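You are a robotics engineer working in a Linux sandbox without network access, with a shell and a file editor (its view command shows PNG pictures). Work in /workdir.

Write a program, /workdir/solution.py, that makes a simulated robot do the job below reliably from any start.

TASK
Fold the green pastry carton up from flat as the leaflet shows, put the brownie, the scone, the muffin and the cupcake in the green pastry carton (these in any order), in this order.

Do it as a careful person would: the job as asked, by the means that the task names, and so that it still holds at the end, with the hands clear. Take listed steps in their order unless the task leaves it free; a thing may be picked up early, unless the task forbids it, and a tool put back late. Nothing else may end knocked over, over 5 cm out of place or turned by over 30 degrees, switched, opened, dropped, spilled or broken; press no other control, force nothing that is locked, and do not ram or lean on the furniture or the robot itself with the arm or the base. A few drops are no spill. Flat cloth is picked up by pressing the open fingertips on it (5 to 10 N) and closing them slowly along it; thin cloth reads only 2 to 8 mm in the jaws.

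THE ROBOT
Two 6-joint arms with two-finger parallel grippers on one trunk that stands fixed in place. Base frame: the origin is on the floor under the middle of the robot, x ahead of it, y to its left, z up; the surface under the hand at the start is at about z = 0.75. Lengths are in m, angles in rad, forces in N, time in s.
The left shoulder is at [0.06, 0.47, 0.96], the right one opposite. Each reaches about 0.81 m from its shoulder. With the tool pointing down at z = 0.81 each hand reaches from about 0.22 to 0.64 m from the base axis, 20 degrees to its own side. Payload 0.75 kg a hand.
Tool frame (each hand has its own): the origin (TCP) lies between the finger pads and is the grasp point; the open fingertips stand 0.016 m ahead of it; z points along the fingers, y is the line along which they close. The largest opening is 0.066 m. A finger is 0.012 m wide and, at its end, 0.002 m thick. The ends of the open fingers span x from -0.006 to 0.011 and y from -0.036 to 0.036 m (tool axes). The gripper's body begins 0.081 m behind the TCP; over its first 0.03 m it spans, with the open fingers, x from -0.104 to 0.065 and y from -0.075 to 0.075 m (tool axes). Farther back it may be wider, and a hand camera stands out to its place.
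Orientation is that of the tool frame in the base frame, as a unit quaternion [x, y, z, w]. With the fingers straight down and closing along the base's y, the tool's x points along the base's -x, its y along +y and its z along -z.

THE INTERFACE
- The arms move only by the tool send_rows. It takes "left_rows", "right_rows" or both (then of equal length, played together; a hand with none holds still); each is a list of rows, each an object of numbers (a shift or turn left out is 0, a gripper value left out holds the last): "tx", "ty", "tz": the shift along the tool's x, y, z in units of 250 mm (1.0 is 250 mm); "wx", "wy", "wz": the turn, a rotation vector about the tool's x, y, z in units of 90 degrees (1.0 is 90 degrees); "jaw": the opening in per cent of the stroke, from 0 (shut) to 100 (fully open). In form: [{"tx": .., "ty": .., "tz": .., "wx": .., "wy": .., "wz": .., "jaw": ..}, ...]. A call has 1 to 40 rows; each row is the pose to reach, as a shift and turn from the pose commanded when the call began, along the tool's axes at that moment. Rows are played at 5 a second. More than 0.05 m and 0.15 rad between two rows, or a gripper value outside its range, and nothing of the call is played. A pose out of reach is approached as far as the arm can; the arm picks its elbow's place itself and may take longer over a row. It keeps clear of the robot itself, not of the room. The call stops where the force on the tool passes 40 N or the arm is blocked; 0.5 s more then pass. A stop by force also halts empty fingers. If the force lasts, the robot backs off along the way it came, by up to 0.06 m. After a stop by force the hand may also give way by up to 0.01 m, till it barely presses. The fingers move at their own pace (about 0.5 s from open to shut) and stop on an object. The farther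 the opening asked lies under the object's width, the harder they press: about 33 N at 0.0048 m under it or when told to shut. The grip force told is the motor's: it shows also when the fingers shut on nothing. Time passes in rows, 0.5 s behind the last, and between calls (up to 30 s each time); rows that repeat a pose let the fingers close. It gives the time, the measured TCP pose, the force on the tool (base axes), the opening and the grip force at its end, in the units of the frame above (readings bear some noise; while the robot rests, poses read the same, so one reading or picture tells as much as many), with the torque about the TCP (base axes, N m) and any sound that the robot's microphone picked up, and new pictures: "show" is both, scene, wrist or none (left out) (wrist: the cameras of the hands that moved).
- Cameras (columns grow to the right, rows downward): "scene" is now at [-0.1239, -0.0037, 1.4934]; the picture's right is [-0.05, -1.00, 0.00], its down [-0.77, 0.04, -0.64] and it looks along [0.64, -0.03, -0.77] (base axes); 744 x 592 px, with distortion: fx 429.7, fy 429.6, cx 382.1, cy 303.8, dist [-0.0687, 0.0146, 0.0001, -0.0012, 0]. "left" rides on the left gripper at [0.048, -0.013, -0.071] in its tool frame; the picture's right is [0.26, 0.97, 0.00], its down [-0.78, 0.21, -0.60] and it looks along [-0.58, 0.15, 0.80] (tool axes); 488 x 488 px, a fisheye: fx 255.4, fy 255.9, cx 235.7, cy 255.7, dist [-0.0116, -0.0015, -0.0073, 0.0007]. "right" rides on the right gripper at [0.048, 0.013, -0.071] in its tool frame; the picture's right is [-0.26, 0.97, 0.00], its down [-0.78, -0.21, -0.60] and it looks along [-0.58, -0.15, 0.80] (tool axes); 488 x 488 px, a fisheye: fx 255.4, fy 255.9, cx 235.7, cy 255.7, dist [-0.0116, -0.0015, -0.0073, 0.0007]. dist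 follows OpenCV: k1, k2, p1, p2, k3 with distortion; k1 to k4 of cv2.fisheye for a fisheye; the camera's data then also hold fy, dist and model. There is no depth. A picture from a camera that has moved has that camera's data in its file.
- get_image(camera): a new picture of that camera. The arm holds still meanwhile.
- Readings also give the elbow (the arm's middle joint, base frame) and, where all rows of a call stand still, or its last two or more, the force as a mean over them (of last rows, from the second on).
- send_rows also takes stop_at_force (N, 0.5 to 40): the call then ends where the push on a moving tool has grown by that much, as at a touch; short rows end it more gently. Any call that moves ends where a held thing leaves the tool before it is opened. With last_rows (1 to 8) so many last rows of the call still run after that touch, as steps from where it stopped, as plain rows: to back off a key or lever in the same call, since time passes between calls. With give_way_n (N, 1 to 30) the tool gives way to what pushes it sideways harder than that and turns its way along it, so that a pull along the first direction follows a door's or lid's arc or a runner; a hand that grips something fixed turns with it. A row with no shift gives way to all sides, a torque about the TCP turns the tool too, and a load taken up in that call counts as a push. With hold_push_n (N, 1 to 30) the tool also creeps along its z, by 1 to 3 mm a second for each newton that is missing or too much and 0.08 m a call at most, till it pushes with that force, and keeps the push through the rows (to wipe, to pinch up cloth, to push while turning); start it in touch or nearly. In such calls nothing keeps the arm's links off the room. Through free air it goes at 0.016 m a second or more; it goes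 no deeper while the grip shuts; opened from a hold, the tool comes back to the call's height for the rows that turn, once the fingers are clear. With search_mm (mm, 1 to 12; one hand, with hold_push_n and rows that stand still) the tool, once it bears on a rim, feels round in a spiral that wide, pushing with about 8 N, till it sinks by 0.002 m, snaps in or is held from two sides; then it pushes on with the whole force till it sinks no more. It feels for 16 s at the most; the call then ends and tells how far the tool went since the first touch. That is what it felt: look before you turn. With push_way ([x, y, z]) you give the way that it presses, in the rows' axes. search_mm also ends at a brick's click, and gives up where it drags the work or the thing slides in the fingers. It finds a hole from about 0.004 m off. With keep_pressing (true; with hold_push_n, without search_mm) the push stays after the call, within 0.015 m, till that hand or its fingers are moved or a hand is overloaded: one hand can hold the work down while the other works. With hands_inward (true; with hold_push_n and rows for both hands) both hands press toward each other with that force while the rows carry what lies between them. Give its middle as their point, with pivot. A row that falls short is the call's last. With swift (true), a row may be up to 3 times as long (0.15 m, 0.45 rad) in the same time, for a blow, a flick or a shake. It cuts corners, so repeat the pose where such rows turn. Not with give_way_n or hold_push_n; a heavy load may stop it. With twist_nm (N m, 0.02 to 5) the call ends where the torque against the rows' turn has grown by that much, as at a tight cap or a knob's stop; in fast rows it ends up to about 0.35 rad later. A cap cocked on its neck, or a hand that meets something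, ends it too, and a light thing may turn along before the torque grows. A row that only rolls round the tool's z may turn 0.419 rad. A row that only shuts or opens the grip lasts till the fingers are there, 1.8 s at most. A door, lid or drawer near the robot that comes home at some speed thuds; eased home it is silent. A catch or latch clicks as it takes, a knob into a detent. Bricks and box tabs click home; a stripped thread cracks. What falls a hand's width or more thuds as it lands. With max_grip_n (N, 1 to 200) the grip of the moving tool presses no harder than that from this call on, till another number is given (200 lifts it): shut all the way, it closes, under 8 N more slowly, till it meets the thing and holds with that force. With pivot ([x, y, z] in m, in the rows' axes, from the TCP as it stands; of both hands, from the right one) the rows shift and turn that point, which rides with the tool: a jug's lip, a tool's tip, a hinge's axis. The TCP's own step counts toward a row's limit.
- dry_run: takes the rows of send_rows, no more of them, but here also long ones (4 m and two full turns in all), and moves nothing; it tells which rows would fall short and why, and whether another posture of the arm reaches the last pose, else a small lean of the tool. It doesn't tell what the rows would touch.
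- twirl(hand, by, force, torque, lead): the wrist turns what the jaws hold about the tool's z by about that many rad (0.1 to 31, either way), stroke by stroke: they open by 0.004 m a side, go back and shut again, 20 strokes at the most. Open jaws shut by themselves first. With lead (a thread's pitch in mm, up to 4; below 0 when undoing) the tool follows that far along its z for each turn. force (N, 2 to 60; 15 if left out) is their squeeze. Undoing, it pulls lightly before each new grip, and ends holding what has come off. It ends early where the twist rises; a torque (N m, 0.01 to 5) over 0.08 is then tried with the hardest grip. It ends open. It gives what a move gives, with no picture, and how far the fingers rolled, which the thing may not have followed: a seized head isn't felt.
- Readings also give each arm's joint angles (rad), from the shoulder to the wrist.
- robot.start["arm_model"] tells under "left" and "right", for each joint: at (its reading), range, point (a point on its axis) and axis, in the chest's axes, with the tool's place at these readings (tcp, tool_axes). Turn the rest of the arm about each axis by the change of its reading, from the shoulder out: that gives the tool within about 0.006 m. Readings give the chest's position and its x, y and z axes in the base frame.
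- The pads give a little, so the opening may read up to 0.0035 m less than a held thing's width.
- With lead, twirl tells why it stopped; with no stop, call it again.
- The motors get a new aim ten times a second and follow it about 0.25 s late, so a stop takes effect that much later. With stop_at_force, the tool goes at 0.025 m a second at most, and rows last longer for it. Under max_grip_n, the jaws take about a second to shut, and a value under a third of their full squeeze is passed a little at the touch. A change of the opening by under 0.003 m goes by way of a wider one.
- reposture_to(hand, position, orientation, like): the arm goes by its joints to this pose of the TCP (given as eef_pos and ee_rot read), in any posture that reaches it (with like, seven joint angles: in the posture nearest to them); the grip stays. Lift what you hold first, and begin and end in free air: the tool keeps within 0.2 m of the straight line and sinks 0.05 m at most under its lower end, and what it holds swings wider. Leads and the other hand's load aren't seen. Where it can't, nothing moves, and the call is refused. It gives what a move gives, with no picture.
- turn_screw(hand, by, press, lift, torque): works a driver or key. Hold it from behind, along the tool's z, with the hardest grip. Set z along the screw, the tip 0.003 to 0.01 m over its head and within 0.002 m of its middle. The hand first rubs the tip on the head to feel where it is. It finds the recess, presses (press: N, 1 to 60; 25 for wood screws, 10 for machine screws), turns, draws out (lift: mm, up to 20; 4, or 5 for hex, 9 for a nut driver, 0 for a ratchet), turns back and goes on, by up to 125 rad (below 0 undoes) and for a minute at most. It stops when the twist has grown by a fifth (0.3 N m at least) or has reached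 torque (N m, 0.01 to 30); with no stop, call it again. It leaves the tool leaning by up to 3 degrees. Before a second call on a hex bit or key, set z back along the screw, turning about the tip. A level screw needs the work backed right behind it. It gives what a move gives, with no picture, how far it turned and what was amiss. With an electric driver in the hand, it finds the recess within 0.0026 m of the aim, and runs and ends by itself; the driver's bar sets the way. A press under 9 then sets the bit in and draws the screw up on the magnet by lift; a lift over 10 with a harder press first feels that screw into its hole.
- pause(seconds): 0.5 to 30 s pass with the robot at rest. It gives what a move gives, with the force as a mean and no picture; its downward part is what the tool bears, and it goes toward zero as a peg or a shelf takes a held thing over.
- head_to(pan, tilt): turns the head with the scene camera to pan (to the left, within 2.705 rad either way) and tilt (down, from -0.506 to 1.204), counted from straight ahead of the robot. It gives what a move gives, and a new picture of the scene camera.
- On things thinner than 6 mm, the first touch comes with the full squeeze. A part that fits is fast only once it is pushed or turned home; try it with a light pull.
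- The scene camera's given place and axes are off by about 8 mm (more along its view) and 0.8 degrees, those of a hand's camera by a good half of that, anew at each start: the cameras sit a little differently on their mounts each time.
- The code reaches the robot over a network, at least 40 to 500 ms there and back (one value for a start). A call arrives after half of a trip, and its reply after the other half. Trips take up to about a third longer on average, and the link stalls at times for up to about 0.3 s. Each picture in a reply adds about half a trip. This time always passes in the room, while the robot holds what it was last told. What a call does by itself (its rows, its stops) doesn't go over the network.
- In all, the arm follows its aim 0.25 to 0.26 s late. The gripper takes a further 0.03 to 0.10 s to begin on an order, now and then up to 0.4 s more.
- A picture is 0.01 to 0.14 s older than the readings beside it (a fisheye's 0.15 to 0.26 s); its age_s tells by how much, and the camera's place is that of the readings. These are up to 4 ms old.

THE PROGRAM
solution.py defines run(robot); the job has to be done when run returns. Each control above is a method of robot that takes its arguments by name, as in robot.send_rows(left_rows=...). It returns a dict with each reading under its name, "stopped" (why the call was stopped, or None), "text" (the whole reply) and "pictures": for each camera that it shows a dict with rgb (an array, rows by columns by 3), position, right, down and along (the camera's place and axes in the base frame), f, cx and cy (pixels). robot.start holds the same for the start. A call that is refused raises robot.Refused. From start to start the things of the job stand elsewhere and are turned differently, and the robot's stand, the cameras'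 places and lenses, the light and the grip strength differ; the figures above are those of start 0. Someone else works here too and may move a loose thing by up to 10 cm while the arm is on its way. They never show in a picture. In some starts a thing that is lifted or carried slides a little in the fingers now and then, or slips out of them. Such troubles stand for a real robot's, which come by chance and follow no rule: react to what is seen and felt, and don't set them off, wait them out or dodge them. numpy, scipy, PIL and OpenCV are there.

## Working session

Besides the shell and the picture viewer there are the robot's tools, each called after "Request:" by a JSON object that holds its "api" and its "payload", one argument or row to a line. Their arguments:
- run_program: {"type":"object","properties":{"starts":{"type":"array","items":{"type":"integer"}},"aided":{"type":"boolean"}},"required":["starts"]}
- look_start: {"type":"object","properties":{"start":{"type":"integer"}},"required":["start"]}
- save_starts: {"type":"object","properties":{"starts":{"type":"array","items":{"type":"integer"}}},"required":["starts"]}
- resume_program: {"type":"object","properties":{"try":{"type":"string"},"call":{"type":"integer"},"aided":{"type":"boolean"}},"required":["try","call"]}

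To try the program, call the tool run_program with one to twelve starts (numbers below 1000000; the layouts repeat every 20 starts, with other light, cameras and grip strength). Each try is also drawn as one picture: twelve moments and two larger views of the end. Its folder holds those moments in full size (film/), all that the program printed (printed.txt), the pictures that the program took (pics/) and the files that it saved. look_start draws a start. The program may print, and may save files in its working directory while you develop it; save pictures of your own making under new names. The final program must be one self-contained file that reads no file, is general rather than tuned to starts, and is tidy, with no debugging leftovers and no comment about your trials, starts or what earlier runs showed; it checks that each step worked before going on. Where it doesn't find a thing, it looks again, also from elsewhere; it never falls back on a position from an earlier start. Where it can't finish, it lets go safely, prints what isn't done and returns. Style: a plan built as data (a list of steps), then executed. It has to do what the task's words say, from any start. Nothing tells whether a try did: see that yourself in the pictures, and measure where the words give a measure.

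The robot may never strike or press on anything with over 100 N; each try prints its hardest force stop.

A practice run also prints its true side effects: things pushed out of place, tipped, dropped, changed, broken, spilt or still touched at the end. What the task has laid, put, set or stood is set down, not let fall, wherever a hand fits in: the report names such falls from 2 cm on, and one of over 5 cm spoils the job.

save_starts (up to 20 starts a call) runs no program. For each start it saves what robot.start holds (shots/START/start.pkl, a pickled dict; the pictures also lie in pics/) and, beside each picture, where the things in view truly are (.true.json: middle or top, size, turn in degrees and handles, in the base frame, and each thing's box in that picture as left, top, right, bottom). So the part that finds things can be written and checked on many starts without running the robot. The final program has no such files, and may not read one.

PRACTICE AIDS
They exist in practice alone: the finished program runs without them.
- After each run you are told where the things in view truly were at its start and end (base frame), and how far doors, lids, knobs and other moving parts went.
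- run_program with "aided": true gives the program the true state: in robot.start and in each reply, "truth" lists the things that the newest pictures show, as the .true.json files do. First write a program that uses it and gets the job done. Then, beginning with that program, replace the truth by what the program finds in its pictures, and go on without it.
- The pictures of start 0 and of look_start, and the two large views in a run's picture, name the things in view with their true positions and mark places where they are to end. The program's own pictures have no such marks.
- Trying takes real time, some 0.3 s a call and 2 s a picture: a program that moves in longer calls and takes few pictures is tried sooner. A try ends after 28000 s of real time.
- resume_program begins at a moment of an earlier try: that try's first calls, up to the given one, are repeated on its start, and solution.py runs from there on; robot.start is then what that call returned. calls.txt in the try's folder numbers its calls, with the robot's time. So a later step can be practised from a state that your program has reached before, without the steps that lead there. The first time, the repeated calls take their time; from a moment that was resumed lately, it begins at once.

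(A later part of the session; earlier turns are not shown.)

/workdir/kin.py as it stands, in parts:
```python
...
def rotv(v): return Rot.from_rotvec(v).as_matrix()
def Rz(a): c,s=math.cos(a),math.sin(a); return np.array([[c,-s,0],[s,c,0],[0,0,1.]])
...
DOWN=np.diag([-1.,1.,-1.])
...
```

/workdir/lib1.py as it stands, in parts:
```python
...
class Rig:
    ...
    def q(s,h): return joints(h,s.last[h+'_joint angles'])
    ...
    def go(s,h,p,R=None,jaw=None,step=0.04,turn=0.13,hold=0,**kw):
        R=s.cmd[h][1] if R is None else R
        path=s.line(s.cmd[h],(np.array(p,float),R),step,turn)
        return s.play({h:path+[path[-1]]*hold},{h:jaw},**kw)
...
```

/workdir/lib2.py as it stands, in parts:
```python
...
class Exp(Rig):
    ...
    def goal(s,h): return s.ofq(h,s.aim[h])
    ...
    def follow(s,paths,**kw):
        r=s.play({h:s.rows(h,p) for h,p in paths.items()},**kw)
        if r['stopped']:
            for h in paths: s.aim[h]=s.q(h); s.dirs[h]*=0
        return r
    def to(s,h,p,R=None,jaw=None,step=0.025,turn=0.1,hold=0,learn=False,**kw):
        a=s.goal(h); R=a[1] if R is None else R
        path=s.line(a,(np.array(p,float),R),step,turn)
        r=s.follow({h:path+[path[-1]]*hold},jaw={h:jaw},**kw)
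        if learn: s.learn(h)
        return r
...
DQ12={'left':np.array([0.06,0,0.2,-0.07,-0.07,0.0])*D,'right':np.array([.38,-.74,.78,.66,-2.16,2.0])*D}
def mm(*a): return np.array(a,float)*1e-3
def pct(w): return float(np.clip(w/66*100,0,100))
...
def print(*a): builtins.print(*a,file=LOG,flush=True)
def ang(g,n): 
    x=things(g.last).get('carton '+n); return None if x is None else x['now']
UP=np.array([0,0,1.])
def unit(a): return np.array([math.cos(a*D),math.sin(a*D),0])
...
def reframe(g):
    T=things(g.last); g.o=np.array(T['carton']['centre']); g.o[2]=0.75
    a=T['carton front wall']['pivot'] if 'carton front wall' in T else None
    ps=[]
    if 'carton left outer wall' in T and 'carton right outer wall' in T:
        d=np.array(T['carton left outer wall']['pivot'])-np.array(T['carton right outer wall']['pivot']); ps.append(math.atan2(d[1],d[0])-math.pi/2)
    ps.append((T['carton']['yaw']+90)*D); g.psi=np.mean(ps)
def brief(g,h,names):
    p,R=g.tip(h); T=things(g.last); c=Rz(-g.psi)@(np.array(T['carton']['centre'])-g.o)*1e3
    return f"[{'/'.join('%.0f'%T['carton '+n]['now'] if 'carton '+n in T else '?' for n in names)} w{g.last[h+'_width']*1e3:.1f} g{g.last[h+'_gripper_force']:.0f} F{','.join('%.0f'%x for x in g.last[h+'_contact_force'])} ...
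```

```bash
cd /workdir
cat > lib3.py <<'EOF'
def yawfor(az,prefer=-50):
    y=az-90
    while y-prefer>90: y-=180
    while y-prefer<=-90: y+=180
    return y-az
def jp(A,az,off,w,roll,jw=None,N=0,share=0):
    d=unit(az); Q=rotv(np.cross(d,UP)*roll*D); A=np.array(A,float)
    return A*1e-3+Q@d*w/2000,Q@Rz((az+off)*D)@DOWN,pct(w if jw is None else jw),[0,0,-N],(A+Q@d*w*share)*1e-3
class Fold:
    def __init__(s,g): s.g=g; s.h='left'; s.out=[]
    def note(s,names): s.out.append(brief(s.g,s.h,names))
    def flush(s,tag): print(tag,' '.join(s.out)); s.out=[]; reframe(s.g)
    def w(s): return s.g.last['left_width']*1e3
    def run(s,rows,**kw): return s.g.follow({s.h:rows},**kw)
    def over(s,a,az,off,w,r0,safe,low):
        g=s.g; p,R=g.goal(s.h)
        if p[2]<safe*1e-3-0.002: g.to(s.h,[p[0],p[1],safe*1e-3])
        p,R,j=jp((*a,safe),az,off,w,r0)[:3]; g.to(s.h,p,R,jaw=j,step=0.03,learn=True,max_grip_n=200)
        p,R,j=jp((*a,low),az,off,w,r0)[:3]; g.to(s.h,p,R,jaw=j,step=0.015,learn=True)
    def land(s,a,az,off,w,r0,N,share,low):
        s.run([jp((*a,k),az,off,w,r0) for k in np.linspace(low,1,max(2,int(low/8)+2))[1:]]+[jp((*a,0.5),az,off,w,r0,None,N*k,share) for k in (0.3,0.7,1,1)])
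    def leave(s,a,az,off,w,rho,N,w1,safe,back=0):
        A=(*a,0.5); n=max(3,int((rho-back)/5)+1)
        s.run([jp(A,az,off,k,r,k,N*0.6) for k,r in zip(np.linspace(w+4,w1,n),np.linspace(rho,back,n+1)[1:])]+[jp((*a,z),az,off,w1,back) for z in np.linspace(3,safe,int(safe/20)+2)],max_grip_n=200,show='both')
    def first(s,a,az,names,F,N,gap,L,rho,safe):
        off=yawfor(az); A=(*a,0.5); r0=-1.5
        s.over(a,az,off,65,r0,safe,7); s.land(a,az,off,65,r0,N,0.5,7)
        w=gap+L-2
        s.run([jp(A,az,off,w+2,r0,0,N,0.5)]*4+[jp(A,az,off,w+1,r0,0,N,k) for k in (0.33,0.17)]+[jp(A,az,off,w,r0+(7-r0)*(k/3)**1.5,0,N) for k in range(4)],max_grip_n=F); s.note(names)
        w=s.w(); r=7
        if w>48:
            for r1 in (22,rho):
                span=lambda r: gap*math.cos(r*D)+L*math.cos(math.asin((2+gap*math.sin(r*D))/L))
                s.run([jp(A,az,off,w+span(k)-span(r),k,0,N) for k in np.linspace(r,r1,5)[1:]],show='both' if r1==rho else 'none'); r=r1; w=s.w(); s.note(names)
        s.leave(a,az,off,w,r,N,66,safe,back=min(r,8)); s.note(names); s.flush('first '+names[0])
    def second(s,a,az,names,F,N,gap,L,set_,rho,theta,safe):
        off=yawfor(az); A=(*a,0.5); h0=L*math.sin(set_*D)
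        s.over(a,az,off,66,1,safe,h0+8); s.land(a,az,off,66,1,N,0,h0+8); s.note(names)
        span=lambda r: gap*math.cos(r*D)+L*math.cos(math.asin(min(0.8,(h0+gap*math.sin(r*D))/L)))-0.1*h0
        rs=np.linspace(1,rho,9)
        s.run([jp(A,az,off,span(1),1,span(1)-5,N)]*3+[jp(A,az,off,span(r)-2,r,span(r)-6,N) for r in rs[1:]],max_grip_n=F); s.note(names)
        end=gap*math.sin(theta*D)/math.sin((theta-rho)*D)+1
        while s.w()>end+3:
            w=s.w(); w1=max(end,w-12)
            s.run([jp(A,az,off,k,rho,k-2,N) for k in np.linspace(w,w1,4)[1:]]+[jp(A,az,off,w1,rho,w1-2,N)]); s.note(names)
            if s.w()>w-2: break
        s.g.last=s.g.robot.send_rows(left_rows=[{}],show='both')
        s.leave(a,az,off,s.w(),rho,N,min(66,gap+28),safe); s.note(names); s.flush('second '+names[0])
    def ear(s,su,sv,names,theta,N=10):
        m=np.array([-su,sv]); a=np.array([-48.,63]); H=np.array([-61,98.5])
        def pose(b):
            d=(b-a)*m; return math.atan2(d[1],d[0])/D,float(np.hypot(*d))
        pts=[np.array([-74.,123])]+[H+28*np.array([math.sin(t*D),math.cos(t*D)])+3*np.array([-math.cos(t*D),math.sin(t*D)]) for t in np.linspace(0,theta,13)]
        ps=[pose(b) for b in pts]; off=yawfor(ps[6][0]); A=(*(a*m),0.5)
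        s.over(a*m,ps[0][0],off,ps[0][1],2,60,50); s.land(a*m,ps[0][0],off,ps[0][1],2,N,0,50); s.note(names)
        roll=lambda w: math.asin(3.5/w)/D
        rows=[]
        for (z0,w0),(z1,w1) in zip(ps[:-1],ps[1:]):
            n=int(abs(z1-z0)/6)+1
            rows+=[jp(A,z0+(z1-z0)*k/n,off,w0+(w1-w0)*k/n,roll(w0+(w1-w0)*k/n),None,N) for k in range(1,n+1)]
        s.run(rows[:len(rows)//2]); s.note(names); s.run(rows[len(rows)//2:],show='both'); s.note(names)
        back=rows[::-1][1:len(rows)//2]
        s.run(back); s.note(names); p,R=s.g.goal(s.h); s.g.to(s.h,p+[0,0,0.06],show='both'); s.note(names); s.flush('ear '+names[0])
EOF
cat > e3.py <<'EOF'
def run(robot):
    g=Exp(robot,DQ12); g.psi=5.4*D; h='left'; f=Fold(g)
    g.go('right',[0.33,-0.35,1.05],DOWN); g.aim['right']=g.q('right')
    B=Rz(-90*D)@DOWN
    g.to(h,mm(0,0,90),B,jaw=100,learn=True); g.to(h,mm(0,0,40),learn=True,show='both')
    for su,nm in ((1,'back'),(-1,'front')):
        az=0 if su>0 else 180; names=[nm+' wall',f'left {nm} ear']
        for k in range(3):
            f.first((su*39,124),az,names,10,20,22,38.7,38,55)
            if ang(g,names[0])>15: break
        st=ang(g,names[0]); gap=min(38,62-42.2*math.cos(st*D))
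        f.second((su*(61-gap),0),az,names,14,20,gap,42.2,st,36,128,60)
    for su,sv in ((-1,1),(1,1),(-1,-1),(1,-1)):
        nm='back' if su>0 else 'front'
        f.ear(su,sv,[f"{'left' if sv>0 else 'right'} {nm} ear",nm+' wall'],138)
    p,R=g.goal(h); g.to(h,p+[0,0,0.08],show='both')
EOF
cat geo.py kin.py lib1.py lib2.py lib3.py e3.py > solution.py
```

```text
(no output)
```

Request:
{"api": "run_program", "payload": {
  "starts": [12],
  "aided": true
}}

```text
start 12: the program crashed; ended at 84 s after 39 calls; force stops 1, the hardest at 40 N; side effects: pastry carton left front ear is still touched; pastry carton left side is still touched; picture: runs/021_start12/film.png
truly, at the start (base frame, m): green pastry carton middle [0.384, 0.145, 0.751], turned -85.0 degrees; brownie middle [0.436, -0.225, 0.767], turned -79.0 degrees; green pastry carton inside top [0.388, 0.146, 0.752], turned -85.0 degrees; scone middle [0.347, -0.241, 0.77], turned -69.0 degrees; muffin middle [0.331, -0.153, 0.776], turned -64.0 degrees; cupcake middle [0.419, -0.136, 0.78], turned -74.0 degrees; green pastry carton front wall middle [0.303, 0.138, 0.751], turned to 0.0 degrees (shut 90.0, open 0.0); steel platter middle [0.383, -0.189, 0.755], turned -79.0 degrees; green pastry carton right front ear middle [0.316, 0.014, 0.751], turned to 0.0 degrees (shut 90.0, open 0.0); green pastry carton right outer wall middle [0.396, 0.024, 0.751], turned to 0.0 degrees (shut 90.0, open 0.0); green pastry carton right wall top middle [0.398, 0.001, 0.751], turned to 0.0 degrees (shut 90.0, open 0.0); green pastry carton back wall middle [0.466, 0.153, 0.751], turned to -0.0 degrees (shut 90.0, open 0.0); green pastry carton right inner wall middle [0.4, -0.022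, 0.751], turned to 0.0 degrees (shut 90.0, open 0.0); green pastry carton right back ear middle [0.476, 0.029, 0.751], turned to 0.0 degrees (shut 90.0, open 0.0); green pastry carton left front ear middle [0.292, 0.262, 0.751], turned to 0.0 degrees (shut 90.0, open 0.0); green pastry carton left outer wall middle [0.373, 0.267, 0.751], turned to 0.0 degrees (shut 90.0, open 0.0)
truly, at the end (base frame, m): green pastry carton middle [0.329, 0.147, 0.751], turned -85.0 degrees; brownie middle [0.436, -0.225, 0.767], turned -79.0 degrees; green pastry carton inside top [0.333, 0.147, 0.752], turned -85.0 degrees; scone middle [0.347, -0.241, 0.77], turned -69.0 degrees; muffin middle [0.331, -0.153, 0.776], turned -64.0 degrees; cupcake middle [0.419, -0.136, 0.78], turned -74.0 degrees; green pastry carton left front ear middle [0.239, 0.264, 0.751], turned to 0.3 degrees (shut 90.0, open 0.0); green pastry carton left outer wall middle [0.319, 0.268, 0.751], turned to -0.1 degrees (shut 90.0, open 0.0); green pastry carton left inner wall middle [0.316, 0.314, 0.751], turned to -0.0 degrees (shut 90.0, open 0.0); green pastry carton front wall middle [0.248, 0.14, 0.751], turned to 0.3 degrees (shut 90.0, open 0.0); green pastry carton left back ear middle [0.397, 0.277, 0.761], turned to 6.9 degrees (shut 90.0, open 0.0); green pastry carton back wall middle [0.41, 0.153, 0.759], turned to 20.9 degrees (shut 90.0, open 0.0); green pastry carton right front ear middle [0.259, 0.016, 0.751], turned to 0.2 degrees (shut 90.0, open 0.0); green pastry carton right outer wall middle [0.34, 0.025, 0.751], turned to 0.6 degrees (shut 90.0, open 0.0); green pastry carton right wall top middle [0.341, 0.002, 0.752], turned to -0.1 degrees (shut 90.0, open 0.0); green pastry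 carton right back ear middle [0.419, 0.029, 0.758], turned to -0.2 degrees (shut 90.0, open 0.0)
truly, parts that move: green pastry carton front wall turns from 90 (shut) to 0 (open) degrees: 0 at the start, 0 to 0.3 on the way, 0.3 at the end; green pastry carton right front ear turns from 90 (shut) to 0 (open) degrees: 0 at the start, 0 to 0.2 on the way, 0.2 at the end; green pastry carton right outer wall turns from 90 (shut) to 0 (open) degrees: 0 at the start, -0.2 to 1 on the way, 0.6 at the end; green pastry carton right wall top turns from 90 (shut) to 0 (open) degrees: 0 at the start, -0.1 to 0 on the way, -0.1 at the end; green pastry carton back wall turns from 90 (shut) to 0 (open) degrees: -0 at the start, -0 to 48.8 on the way, 20.9 at the end; green pastry carton right inner wall turns from 90 (shut) to 0 (open) degrees: 0 at the start, 0 to 0 on the way, 0 at the end; green pastry carton right back ear turns from 90 (shut) to 0 (open) degrees: 0 at the start, -0.2 to 0 on the way, -0.2 at the end; green pastry carton left front ear turns from 90 (shut) to 0 (open) degrees: 0 at the start, 0 to 9.5 on the way, 0.3 at the end
Traceback (most recent call last):
  File "solution.py", line 259, in run
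    f.first((su*39,124),az,names,10,20,22,38.7,38,55)
    ~~~~~~~^^^^^^^^^^^^^^^^^^^^^^^^^^^^^^^^^^^^^^^^^^
  File "solution.py", line 221, in first
    s.run([jp(A,az,off,w+span(k)-span(r),k,0,N) for k in np.linspace(r,r1,5)[1:]],show='both' if r1==rho else 'none'); r=r1; w=s.w(); s.note(names)
    ~~~~~^^^^^^^^^^^^^^^^^^^^^^^^^^^^^^^^^^^^^^^^^^^^^^^^^^^^^^^^^^^^^^^^^^^^^^^^^^^^^^^^^^^^^^^^^^^^^^^^^^^^^^^^^^^^
  File "solution.py", line 201, in run
    def run(s,rows,**kw): return s.g.follow({s.h:rows},**kw)
                                 ~~~~~~~~~~^^^^^^^^^^^^^^^^^
  File "solution.py", line 143, in follow
    r=s.play({h:s.rows(h,p) for h,p in paths.items()},**kw)
  File "solution.py", line 92, in play
    s.last=s.robot.send_rows(**rows,**k)
           ~~~~~~~~~~~~~~~~~^^^^^^^^^^^^
Refused: row 1 steps farther than a row can; nothing moved
```

```bash
cd /workdir && cat $(ls -d runs/* | tail -1)/log.txt; ls $(ls -d runs/* | tail -1)/pics | grep scene.png | tr '\n' ' '
```

```text
first back wall [7/9 w59.5 g9 F8,-1,15 c1,1] [0/1 w20.1 g0 F1,-2,7 c4,1] [0/1 w0.0 g16 F10,0,19 c6,2] [0/1 w66.0 g0 F-1,-1,-6 c-7,2]
first back wall [8/10 w60.5 g9 F6,-2,15 c0,0] [1/4 w34.4 g0 F-0,-2,13 c2,1] [1/4 w0.0 g6 F7,-0,13 c8,2] [1/4 w66.0 g0 F-1,0,-5 c-6,2]
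first back wall [10/12 w60.5 g9 F6,-2,15 c1,-0] [25/24 w49.9 g6 F5,-1,8 c-3,2] [9/7 w0.0 g10 F5,-2,10 c-6,1] [9/7 w65.7 g0 F-0,-0,-6 c-23,1]
STOP stopped in row 2 (left hand): the force on the tool passed its limit at 40 N (the readings
second back wall [9/7 w66.0 g1 F2,-2,28 c0,0] [49/7 w49.6 g4 F8,-5,21 c-6,-1] [39/7 w37.8 g5 F10,-4,24 c-15,-1] [39/7 w37.8 g13 F12,-4,28 c-15,-1] [21/7 w46.5 g0 F1,-2,3 c-18,-1]
  TEXT ["left hand out of reach, approached as far as the arm can: row 3 (row 3: the arm would meet the robot's body; short by 0.008 m and 0.017 rad)"]
STOP reach
  TEXT ["left hand out of reach, approached as far as the arm can: row 1 (row 1: the arm would meet the robot's body; short by 0.012 m and 0.035 rad)"]
STOP reach
000_scene.png 004_scene.png 013_scene.png 014_scene.png 022_scene.png 023_scene.png 030_scene.png 031_scene.png 040_scene.png 041_scene.png 
```

```bash
cd /workdir && ls && cat geo.py kin.py lib1.py
```

```text
e1.py
e2.py
e3.py
fit12.pkl
geo.py
kin.py
lib0.py
lib1.py
lib2.py
lib3.py
mont.py
pics
runs
shots
solution.py
start0
t1.py
t2.py
t3.py
t4.py
t5.py
t6.py
t7.py
t8.py
t9.py
v
vis0.py
import numpy as np, cv2
from scipy.spatial.transform import Rotation as Rot
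def cam_R(c): return np.array([c['right'],c['down'],c['along']],float)
def project(c,P):
    P=np.atleast_2d(np.asarray(P,float)); q=(P-np.asarray(c['position']))@cam_R(c).T
    d=np.asarray(c['dist'])
    if c['model']=='fisheye':
        r=np.hypot(q[:,0],q[:,1])+1e-12; th=np.arctan2(r,q[:,2])
        td=th*(1+d[0]*th**2+d[1]*th**4+d[2]*th**6+d[3]*th**8)
        x,y=q[:,0]/r*td,q[:,1]/r*td
    else:
        a,b=q[:,0]/q[:,2],q[:,1]/q[:,2]; r2=a*a+b*b
        k=1+d[0]*r2+d[1]*r2**2+d[4]*r2**3
        x=a*k+2*d[2]*a*b+d[3]*(r2+2*a*a); y=b*k+d[2]*(r2+2*b*b)+2*d[3]*a*b
    return np.stack([c['f']*x+c['cx'],c['fy']*y+c['cy']],1)
def rays(c,uv):
    uv=np.atleast_2d(np.asarray(uv,float)); x=(uv[:,0]-c['cx'])/c['f']; y=(uv[:,1]-c['cy'])/c['fy']; d=np.asarray(c['dist'])
    if c['model']=='fisheye':
        td=np.hypot(x,y)+1e-12; th=td.copy()
        for _ in range(12): th=td/(1+d[0]*th**2+d[1]*th**4+d[2]*th**6+d[3]*th**8)
        q=np.stack([x/td*np.sin(th),y/td*np.sin(th),np.cos(th)],1)
    else:
        a,b=x.copy(),y.copy()
        for _ in range(12):
            r2=a*a+b*b; k=1+d[0]*r2+d[1]*r2**2+d[4]*r2**3
            a,b=(x-2*d[2]*a*b-d[3]*(r2+2*a*a))/k,(y-d[2]*(r2+2*b*b)-2*d[3]*a*b)/k
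        q=np.stack([a,b,np.ones_like(a)],1); q/=np.linalg.norm(q,axis=1)[:,None]
    return q@cam_R(c)
def on_plane(c,uv,z):
    r=rays(c,uv); p=np.asarray(c['position']); return p+r*((z-p[2])/r[:,2])[:,None]
def ortho(c,img,x0,x1,y0,y1,z=0.752,res=0.001):
    xs=np.arange(x1,x0,-res); ys=np.arange(y1,y0,-res)
    X,Y=np.meshgrid(xs,ys,indexing='ij')
    uv=project(c,np.stack([X.ravel(),Y.ravel(),np.full(X.size,z)],1)).astype(np.float32)
    return cv2.remap(img,uv[:,0].reshape(X.shape),uv[:,1].reshape(X.shape),cv2.INTER_CUBIC)
import math
def rotv(v): return Rot.from_rotvec(v).as_matrix()
def Rz(a): c,s=math.cos(a),math.sin(a); return np.array([[c,-s,0],[s,c,0],[0,0,1.]])
def Ry(a): c,s=math.cos(a),math.sin(a); return np.array([[c,0,s],[0,1.,0],[-s,0,c]])
def Rx(a): c,s=math.cos(a),math.sin(a); return np.array([[1.,0,0],[0,c,-s],[0,s,c]])
D=math.pi/180
DOWN=np.diag([-1.,1.,-1.])
R0=Ry(-math.pi/2)@DOWN
SIDE={'left':1,'right':-1}
UPPER=math.hypot(0.06,0.3); KINK=math.atan2(0.06,0.3); FORE=0.3; HAND=0.2
def shoulder(h): return np.array([0.06,0.47*SIDE[h],0.96])
def joints(h,reading):
    m=-SIDE[h]; q=reading; return np.array([m*q[0],q[1],q[3],m*q[4],q[5],m*q[6]])
def fk(h,q,full=False):
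    A=Rz(q[0]); B=A@Ry(q[1]); e=shoulder(h)+B@[0.06,0,0.3]
    C=B@Ry(q[2]-math.pi/2); w=e+C@[FORE,0,0]; E=C@Rx(q[3]); F=E@Ry(q[4]); G=F@Rx(q[5]); p=w+G@[HAND,0,0]
    if full:
        return p,G@R0,[shoulder(h),shoulder(h),e,w,w,w],[np.array([0,0,1.]),A[:,1],A[:,1],C[:,0],E[:,1],F[:,0]]
    return p,G@R0
def ik(h,p,R):
    w=p-HAND*R[:,2]-shoulder(h); r=math.hypot(w[0],w[1]); d=np.linalg.norm(w)
    if d>UPPER+FORE-1e-4: return None
    q1=math.atan2(w[1],w[0])
    q2=math.atan2(r,w[2])-math.acos((UPPER**2+d*d-FORE**2)/(2*UPPER*d))-KINK
    q3=math.pi-math.acos((UPPER**2+FORE**2-d*d)/(2*UPPER*FORE))+KINK
    M=(Rz(q1)@Ry(q2+q3-math.pi/2)).T@R@R0.T
    q5=math.acos(np.clip(M[0,0],-1,1)); q4=math.atan2(M[1,0],-M[2,0]); q6=math.atan2(M[0,1],M[0,2])
    return np.array([q1,q2,q3,q4,q5,q6])
import json, time, pickle
np.set_printoptions(suppress=True,linewidth=200)
DATA=[]
class Rig:
    def __init__(s,robot):
        s.robot=robot; s.last=robot.start; s.cmd={}
        for h in ('left','right'): s.cmd[h]=s.pose(h)
    def pose(s,h):
        return np.array(s.last[h+'_eef_pos'],float),Rot.from_quat(s.last[h+'_ee_rot']).as_matrix()
    def q(s,h): return joints(h,s.last[h+'_joint angles'])
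    def row(s,h,p,R,jaw=None):
        q=ik(h,p,R)
        assert q is not None and q[2]>0.3 and q[4]<2.18 and q[1]<1.2 and abs(q[5])<3.03 and abs(q[3])<3.03,(h,p,q)
        p0,R0=s.cmd[h]; t=R0.T@(p-p0)/0.25; w=Rot.from_matrix(R0.T@R).as_rotvec()/(math.pi/2)
        r=dict(tx=t[0],ty=t[1],tz=t[2],wx=w[0],wy=w[1],wz=w[2])
        if jaw is not None: r['jaw']=jaw
        return {k:float(v) for k,v in r.items()}
    def line(s,a,b,step=0.04,turn=0.13,n=None):
        w=Rot.from_matrix(a[1].T@b[1]).as_rotvec()
        n=n or max(1,int(math.ceil(max(np.linalg.norm(b[0]-a[0])/step,np.linalg.norm(w)/turn))))
        return [(a[0]+(b[0]-a[0])*k/n,a[1]@rotv(w*k/n)) for k in range(1,n+1)]
    def play(s,paths,jaw={},**kw):
        n=max(len(p) for p in paths.values())
        paths={h:p+[p[-1]]*(n-len(p)) for h,p in paths.items()}
        for i in range(0,n,40):
            k=dict(kw)
            if i+40<n: k.pop('show',None)
            rows={h+'_rows':[s.row(h,q[0],q[1],q[2] if len(q)>2 else jaw.get(h)) for q in p[i:i+40]] for h,p in paths.items()}
            s.last=s.robot.send_rows(**rows,**k)
            extra=[l for l in s.last['text'].split('\n') if not (l.startswith(('left_','right_','time_s','chest','head','truth','stop')) or 'joints allow' in l)]
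            if extra: print('  TEXT',[e[:300] for e in extra])
            if 'out of reach' in s.last['text'] and not s.last['stopped']: s.last['stopped']='reach'
            if s.last['stopped']:
                print('STOP',s.last['stopped'][:90])
                for h in paths: s.cmd[h]=s.pose(h)
                break
            for h,p in paths.items():
                s.cmd[h]=p[i:i+40][-1][:2]
                DATA.append((h,ik(h,*s.cmd[h]),s.q(h),s.last[h+'_contact_force'],s.last[h+'_moment'])); pickle.dump(DATA,open('data.pkl','wb'))
        return s.last
    def go(s,h,p,R=None,jaw=None,step=0.04,turn=0.13,hold=0,**kw):
        R=s.cmd[h][1] if R is None else R
        path=s.line(s.cmd[h],(np.array(p,float),R),step,turn)
        return s.play({h:path+[path[-1]]*hold},{h:jaw},**kw)
    def say(s,h,tag=''):
        p,R=s.pose(h); pc,Rc=s.cmd[h]
        print(f"{tag} t={s.last['time_s']:.1f} {h} pos {np.round(p,4)} err mm {np.round((p-pc)*1e3,1)} rot deg {np.round(Rot.from_matrix(R@Rc.T).as_rotvec()/D,1)} F {s.last[h+'_contact_force']} w {s.last[h+'_width']} g {s.last[h+'_gripper_force']}")
def things(r):
    t=r.get('truth') or []
    return {x['name'].replace('green pastry ',''):x for x in t}
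```

```bash
cd /workdir && cat lib2.py lib3.py e3.py
```

```text
TIP=np.array([-0.004,0.0,0.016])
KP=np.array([55,240,227,10.4,40,11.])
class Exp(Rig):
    BAND=np.array([5.5,9.5,7.5,2.5,2.,4.])*1e-3
    def __init__(s,robot,dq=None,psi=None):
        Rig.__init__(s,robot); s.dq=dq or {h:np.zeros(6) for h in SIDE}
        s.bias={h:np.zeros(6) for h in SIDE}; s.aim={h:s.q(h) for h in SIDE}; s.dirs={h:np.zeros(6) for h in SIDE}
        s.frame()
    def frame(s):
        T=things(s.last); s.o=np.array(T['carton']['centre']); s.o[2]=0.75; s.psi=(T['carton']['yaw']+90)*D
    def world(s,p,R): return s.o+Rz(s.psi)@np.array(p,float),Rz(s.psi)@R
    def toq(s,h,p,R):
        P,Q=s.world(p,R); q=ik(h,P-Q@TIP,Q); assert q is not None,(h,p); return q-s.dq[h]
    def ofq(s,h,q):
        P,Q=fk(h,q+s.dq[h]); return Rz(-s.psi)@(P+Q@TIP-s.o),Rz(-s.psi)@Q
    def tip(s,h): return s.ofq(h,s.q(h))
    def goal(s,h): return s.ofq(h,s.aim[h])
    def rows(s,h,path):
        out=[]; prev=s.aim[h]
        for w in path:
            q=s.toq(h,w[0],w[1]); d=q-prev; prev=q
            s.dirs[h]=np.clip(s.dirs[h]+d/0.002,-1,1)
            ff=np.zeros(6)
            if len(w)>3:
                _,_,o,a=fk(h,q+s.dq[h],True); F=Rz(s.psi)@np.array(w[3],float); x=s.o+Rz(s.psi)@w[4]
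                ff=np.array([np.dot(np.cross(a[i],x-o[i]),F) for i in range(6)])/KP
            out.append(fk(h,q+s.dirs[h]*s.BAND-s.bias[h]+ff)+tuple(w[2:3]))
        s.aim[h]=prev; return out
    def follow(s,paths,**kw):
        r=s.play({h:s.rows(h,p) for h,p in paths.items()},**kw)
        if r['stopped']:
            for h in paths: s.aim[h]=s.q(h); s.dirs[h]*=0
        return r
    def to(s,h,p,R=None,jaw=None,step=0.025,turn=0.1,hold=0,learn=False,**kw):
        a=s.goal(h); R=a[1] if R is None else R
        path=s.line(a,(np.array(p,float),R),step,turn)
        r=s.follow({h:path+[path[-1]]*hold},jaw={h:jaw},**kw)
        if learn: s.learn(h)
        return r
    def learn(s,h): s.bias[h]=s.bias[h]+0.6*(s.q(h)-s.aim[h])
    def st(s,h,tag=''):
        p,R=s.tip(h); pg,Rg=s.goal(h); T=things(s.last)
        ang=' '.join(f"{''.join(w[0] for w in n.split()[1:])}={x['now']:.0f}" for n,x in sorted(T.items()) if 'now' in x)
        c=T['carton']; cc=Rz(-s.psi)@(np.array(c['centre'])-s.o)*1e3
        print(f"{tag:8s} {s.last['time_s']:.0f}s {h[0]} tip {np.round(p*1e3,1)} e {np.round((p-pg)*1e3,1)} r {np.round(Rot.from_matrix(R@Rg.T).as_rotvec()/D,1)} F {np.round(s.last[h+'_contact_force']).astype(int)} w {s.last[h+'_width']*1e3:.1f} g {s.last[h+'_gripper_force']:.0f} | c {np.round(cc).astype(int)} {c['yaw']+90-s.psi/D:.0f} t{c['tilt']} {ang}")
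DQ12={'left':np.array([0.06,0,0.2,-0.07,-0.07,0.0])*D,'right':np.array([.38,-.74,.78,.66,-2.16,2.0])*D}
def mm(*a): return np.array(a,float)*1e-3
def pct(w): return float(np.clip(w/66*100,0,100))
import builtins
LOG=open('log.txt','w')
def print(*a): builtins.print(*a,file=LOG,flush=True)
def ang(g,n): 
    x=things(g.last).get('carton '+n); return None if x is None else x['now']
UP=np.array([0,0,1.])
def unit(a): return np.array([math.cos(a*D),math.sin(a*D),0])
def base_for(az,prefer):
    """tool down, closing along azimuth az (deg, carton frame); of the two ways the one nearest to prefer"""
    y=az-90
    while y-prefer>90: y-=180
    while y-prefer<=-90: y+=180
    return Rz(y*D)@DOWN
def apose(A,az,w,roll,jw=None,N=0,share=0,prefer=-60):
    d=unit(az); Q=rotv(np.cross(d,UP)*roll*D)
    return np.array(A,float)*1e-3+Q@d*w/2000,Q@base_for(az,prefer),pct(w if jw is None else jw),[0,0,-N],(np.array(A,float)+Q@d*w*share)*1e-3
def reframe(g):
    T=things(g.last); g.o=np.array(T['carton']['centre']); g.o[2]=0.75
    a=T['carton front wall']['pivot'] if 'carton front wall' in T else None
    ps=[]
    if 'carton left outer wall' in T and 'carton right outer wall' in T:
        d=np.array(T['carton left outer wall']['pivot'])-np.array(T['carton right outer wall']['pivot']); ps.append(math.atan2(d[1],d[0])-math.pi/2)
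    ps.append((T['carton']['yaw']+90)*D); g.psi=np.mean(ps)
def brief(g,h,names):
    p,R=g.tip(h); T=things(g.last); c=Rz(-g.psi)@(np.array(T['carton']['centre'])-g.o)*1e3
    return f"[{'/'.join('%.0f'%T['carton '+n]['now'] if 'carton '+n in T else '?' for n in names)} w{g.last[h+'_width']*1e3:.1f} g{g.last[h+'_gripper_force']:.0f} F{','.join('%.0f'%x for x in g.last[h+'_contact_force'])} c{c[0]:.0f},{c[1]:.0f}]"
def yawfor(az,prefer=-50):
    y=az-90
    while y-prefer>90: y-=180
    while y-prefer<=-90: y+=180
    return y-az
def jp(A,az,off,w,roll,jw=None,N=0,share=0):
    d=unit(az); Q=rotv(np.cross(d,UP)*roll*D); A=np.array(A,float)
    return A*1e-3+Q@d*w/2000,Q@Rz((az+off)*D)@DOWN,pct(w if jw is None else jw),[0,0,-N],(A+Q@d*w*share)*1e-3
class Fold:
    def __init__(s,g): s.g=g; s.h='left'; s.out=[]
    def note(s,names): s.out.append(brief(s.g,s.h,names))
    def flush(s,tag): print(tag,' '.join(s.out)); s.out=[]; reframe(s.g)
    def w(s): return s.g.last['left_width']*1e3
    def run(s,rows,**kw): return s.g.follow({s.h:rows},**kw)
    def over(s,a,az,off,w,r0,safe,low):
        g=s.g; p,R=g.goal(s.h)
        if p[2]<safe*1e-3-0.002: g.to(s.h,[p[0],p[1],safe*1e-3])
        p,R,j=jp((*a,safe),az,off,w,r0)[:3]; g.to(s.h,p,R,jaw=j,step=0.03,learn=True,max_grip_n=200)
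        p,R,j=jp((*a,low),az,off,w,r0)[:3]; g.to(s.h,p,R,jaw=j,step=0.015,learn=True)
    def land(s,a,az,off,w,r0,N,share,low):
        s.run([jp((*a,k),az,off,w,r0) for k in np.linspace(low,1,max(2,int(low/8)+2))[1:]]+[jp((*a,0.5),az,off,w,r0,None,N*k,share) for k in (0.3,0.7,1,1)])
    def leave(s,a,az,off,w,rho,N,w1,safe,back=0):
        A=(*a,0.5); n=max(3,int((rho-back)/5)+1)
        s.run([jp(A,az,off,k,r,k,N*0.6) for k,r in zip(np.linspace(w+4,w1,n),np.linspace(rho,back,n+1)[1:])]+[jp((*a,z),az,off,w1,back) for z in np.linspace(3,safe,int(safe/20)+2)],max_grip_n=200,show='both')
    def first(s,a,az,names,F,N,gap,L,rho,safe):
        off=yawfor(az); A=(*a,0.5); r0=-1.5
        s.over(a,az,off,65,r0,safe,7); s.land(a,az,off,65,r0,N,0.5,7)
        w=gap+L-2
        s.run([jp(A,az,off,w+2,r0,0,N,0.5)]*4+[jp(A,az,off,w+1,r0,0,N,k) for k in (0.33,0.17)]+[jp(A,az,off,w,r0+(7-r0)*(k/3)**1.5,0,N) for k in range(4)],max_grip_n=F); s.note(names)
        w=s.w(); r=7
        if w>48:
            for r1 in (22,rho):
                span=lambda r: gap*math.cos(r*D)+L*math.cos(math.asin((2+gap*math.sin(r*D))/L))
                s.run([jp(A,az,off,w+span(k)-span(r),k,0,N) for k in np.linspace(r,r1,5)[1:]],show='both' if r1==rho else 'none'); r=r1; w=s.w(); s.note(names)
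        s.leave(a,az,off,w,r,N,66,safe,back=min(r,8)); s.note(names); s.flush('first '+names[0])
    def second(s,a,az,names,F,N,gap,L,set_,rho,theta,safe):
        off=yawfor(az); A=(*a,0.5); h0=L*math.sin(set_*D)
        s.over(a,az,off,66,1,safe,h0+8); s.land(a,az,off,66,1,N,0,h0+8); s.note(names)
        span=lambda r: gap*math.cos(r*D)+L*math.cos(math.asin(min(0.8,(h0+gap*math.sin(r*D))/L)))-0.1*h0
        rs=np.linspace(1,rho,9)
        s.run([jp(A,az,off,span(1),1,span(1)-5,N)]*3+[jp(A,az,off,span(r)-2,r,span(r)-6,N) for r in rs[1:]],max_grip_n=F); s.note(names)
        end=gap*math.sin(theta*D)/math.sin((theta-rho)*D)+1
        while s.w()>end+3:
            w=s.w(); w1=max(end,w-12)
            s.run([jp(A,az,off,k,rho,k-2,N) for k in np.linspace(w,w1,4)[1:]]+[jp(A,az,off,w1,rho,w1-2,N)]); s.note(names)
            if s.w()>w-2: break
        s.g.last=s.g.robot.send_rows(left_rows=[{}],show='both')
        s.leave(a,az,off,s.w(),rho,N,min(66,gap+28),safe); s.note(names); s.flush('second '+names[0])
    def ear(s,su,sv,names,theta,N=10):
        m=np.array([-su,sv]); a=np.array([-48.,63]); H=np.array([-61,98.5])
        def pose(b):
            d=(b-a)*m; return math.atan2(d[1],d[0])/D,float(np.hypot(*d))
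        pts=[np.array([-74.,123])]+[H+28*np.array([math.sin(t*D),math.cos(t*D)])+3*np.array([-math.cos(t*D),math.sin(t*D)]) for t in np.linspace(0,theta,13)]
        ps=[pose(b) for b in pts]; off=yawfor(ps[6][0]); A=(*(a*m),0.5)
        s.over(a*m,ps[0][0],off,ps[0][1],2,60,50); s.land(a*m,ps[0][0],off,ps[0][1],2,N,0,50); s.note(names)
        roll=lambda w: math.asin(3.5/w)/D
        rows=[]
        for (z0,w0),(z1,w1) in zip(ps[:-1],ps[1:]):
            n=int(abs(z1-z0)/6)+1
            rows+=[jp(A,z0+(z1-z0)*k/n,off,w0+(w1-w0)*k/n,roll(w0+(w1-w0)*k/n),None,N) for k in range(1,n+1)]
        s.run(rows[:len(rows)//2]); s.note(names); s.run(rows[len(rows)//2:],show='both'); s.note(names)
        back=rows[::-1][1:len(rows)//2]
        s.run(back); s.note(names); p,R=s.g.goal(s.h); s.g.to(s.h,p+[0,0,0.06],show='both'); s.note(names); s.flush('ear '+names[0])
def run(robot):
    g=Exp(robot,DQ12); g.psi=5.4*D; h='left'; f=Fold(g)
    g.go('right',[0.33,-0.35,1.05],DOWN); g.aim['right']=g.q('right')
    B=Rz(-90*D)@DOWN
    g.to(h,mm(0,0,90),B,jaw=100,learn=True); g.to(h,mm(0,0,40),learn=True,show='both')
    for su,nm in ((1,'back'),(-1,'front')):
        az=0 if su>0 else 180; names=[nm+' wall',f'left {nm} ear']
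        for k in range(3):
            f.first((su*39,124),az,names,10,20,22,38.7,38,55)
            if ang(g,names[0])>15: break
        st=ang(g,names[0]); gap=min(38,62-42.2*math.cos(st*D))
        f.second((su*(61-gap),0),az,names,14,20,gap,42.2,st,36,128,60)
    for su,sv in ((-1,1),(1,1),(-1,-1),(1,-1)):
        nm='back' if su>0 else 'front'
        f.ear(su,sv,[f"{'left' if sv>0 else 'right'} {nm} ear",nm+' wall'],138)
    p,R=g.goal(h); g.to(h,p+[0,0,0.08],show='both')
```

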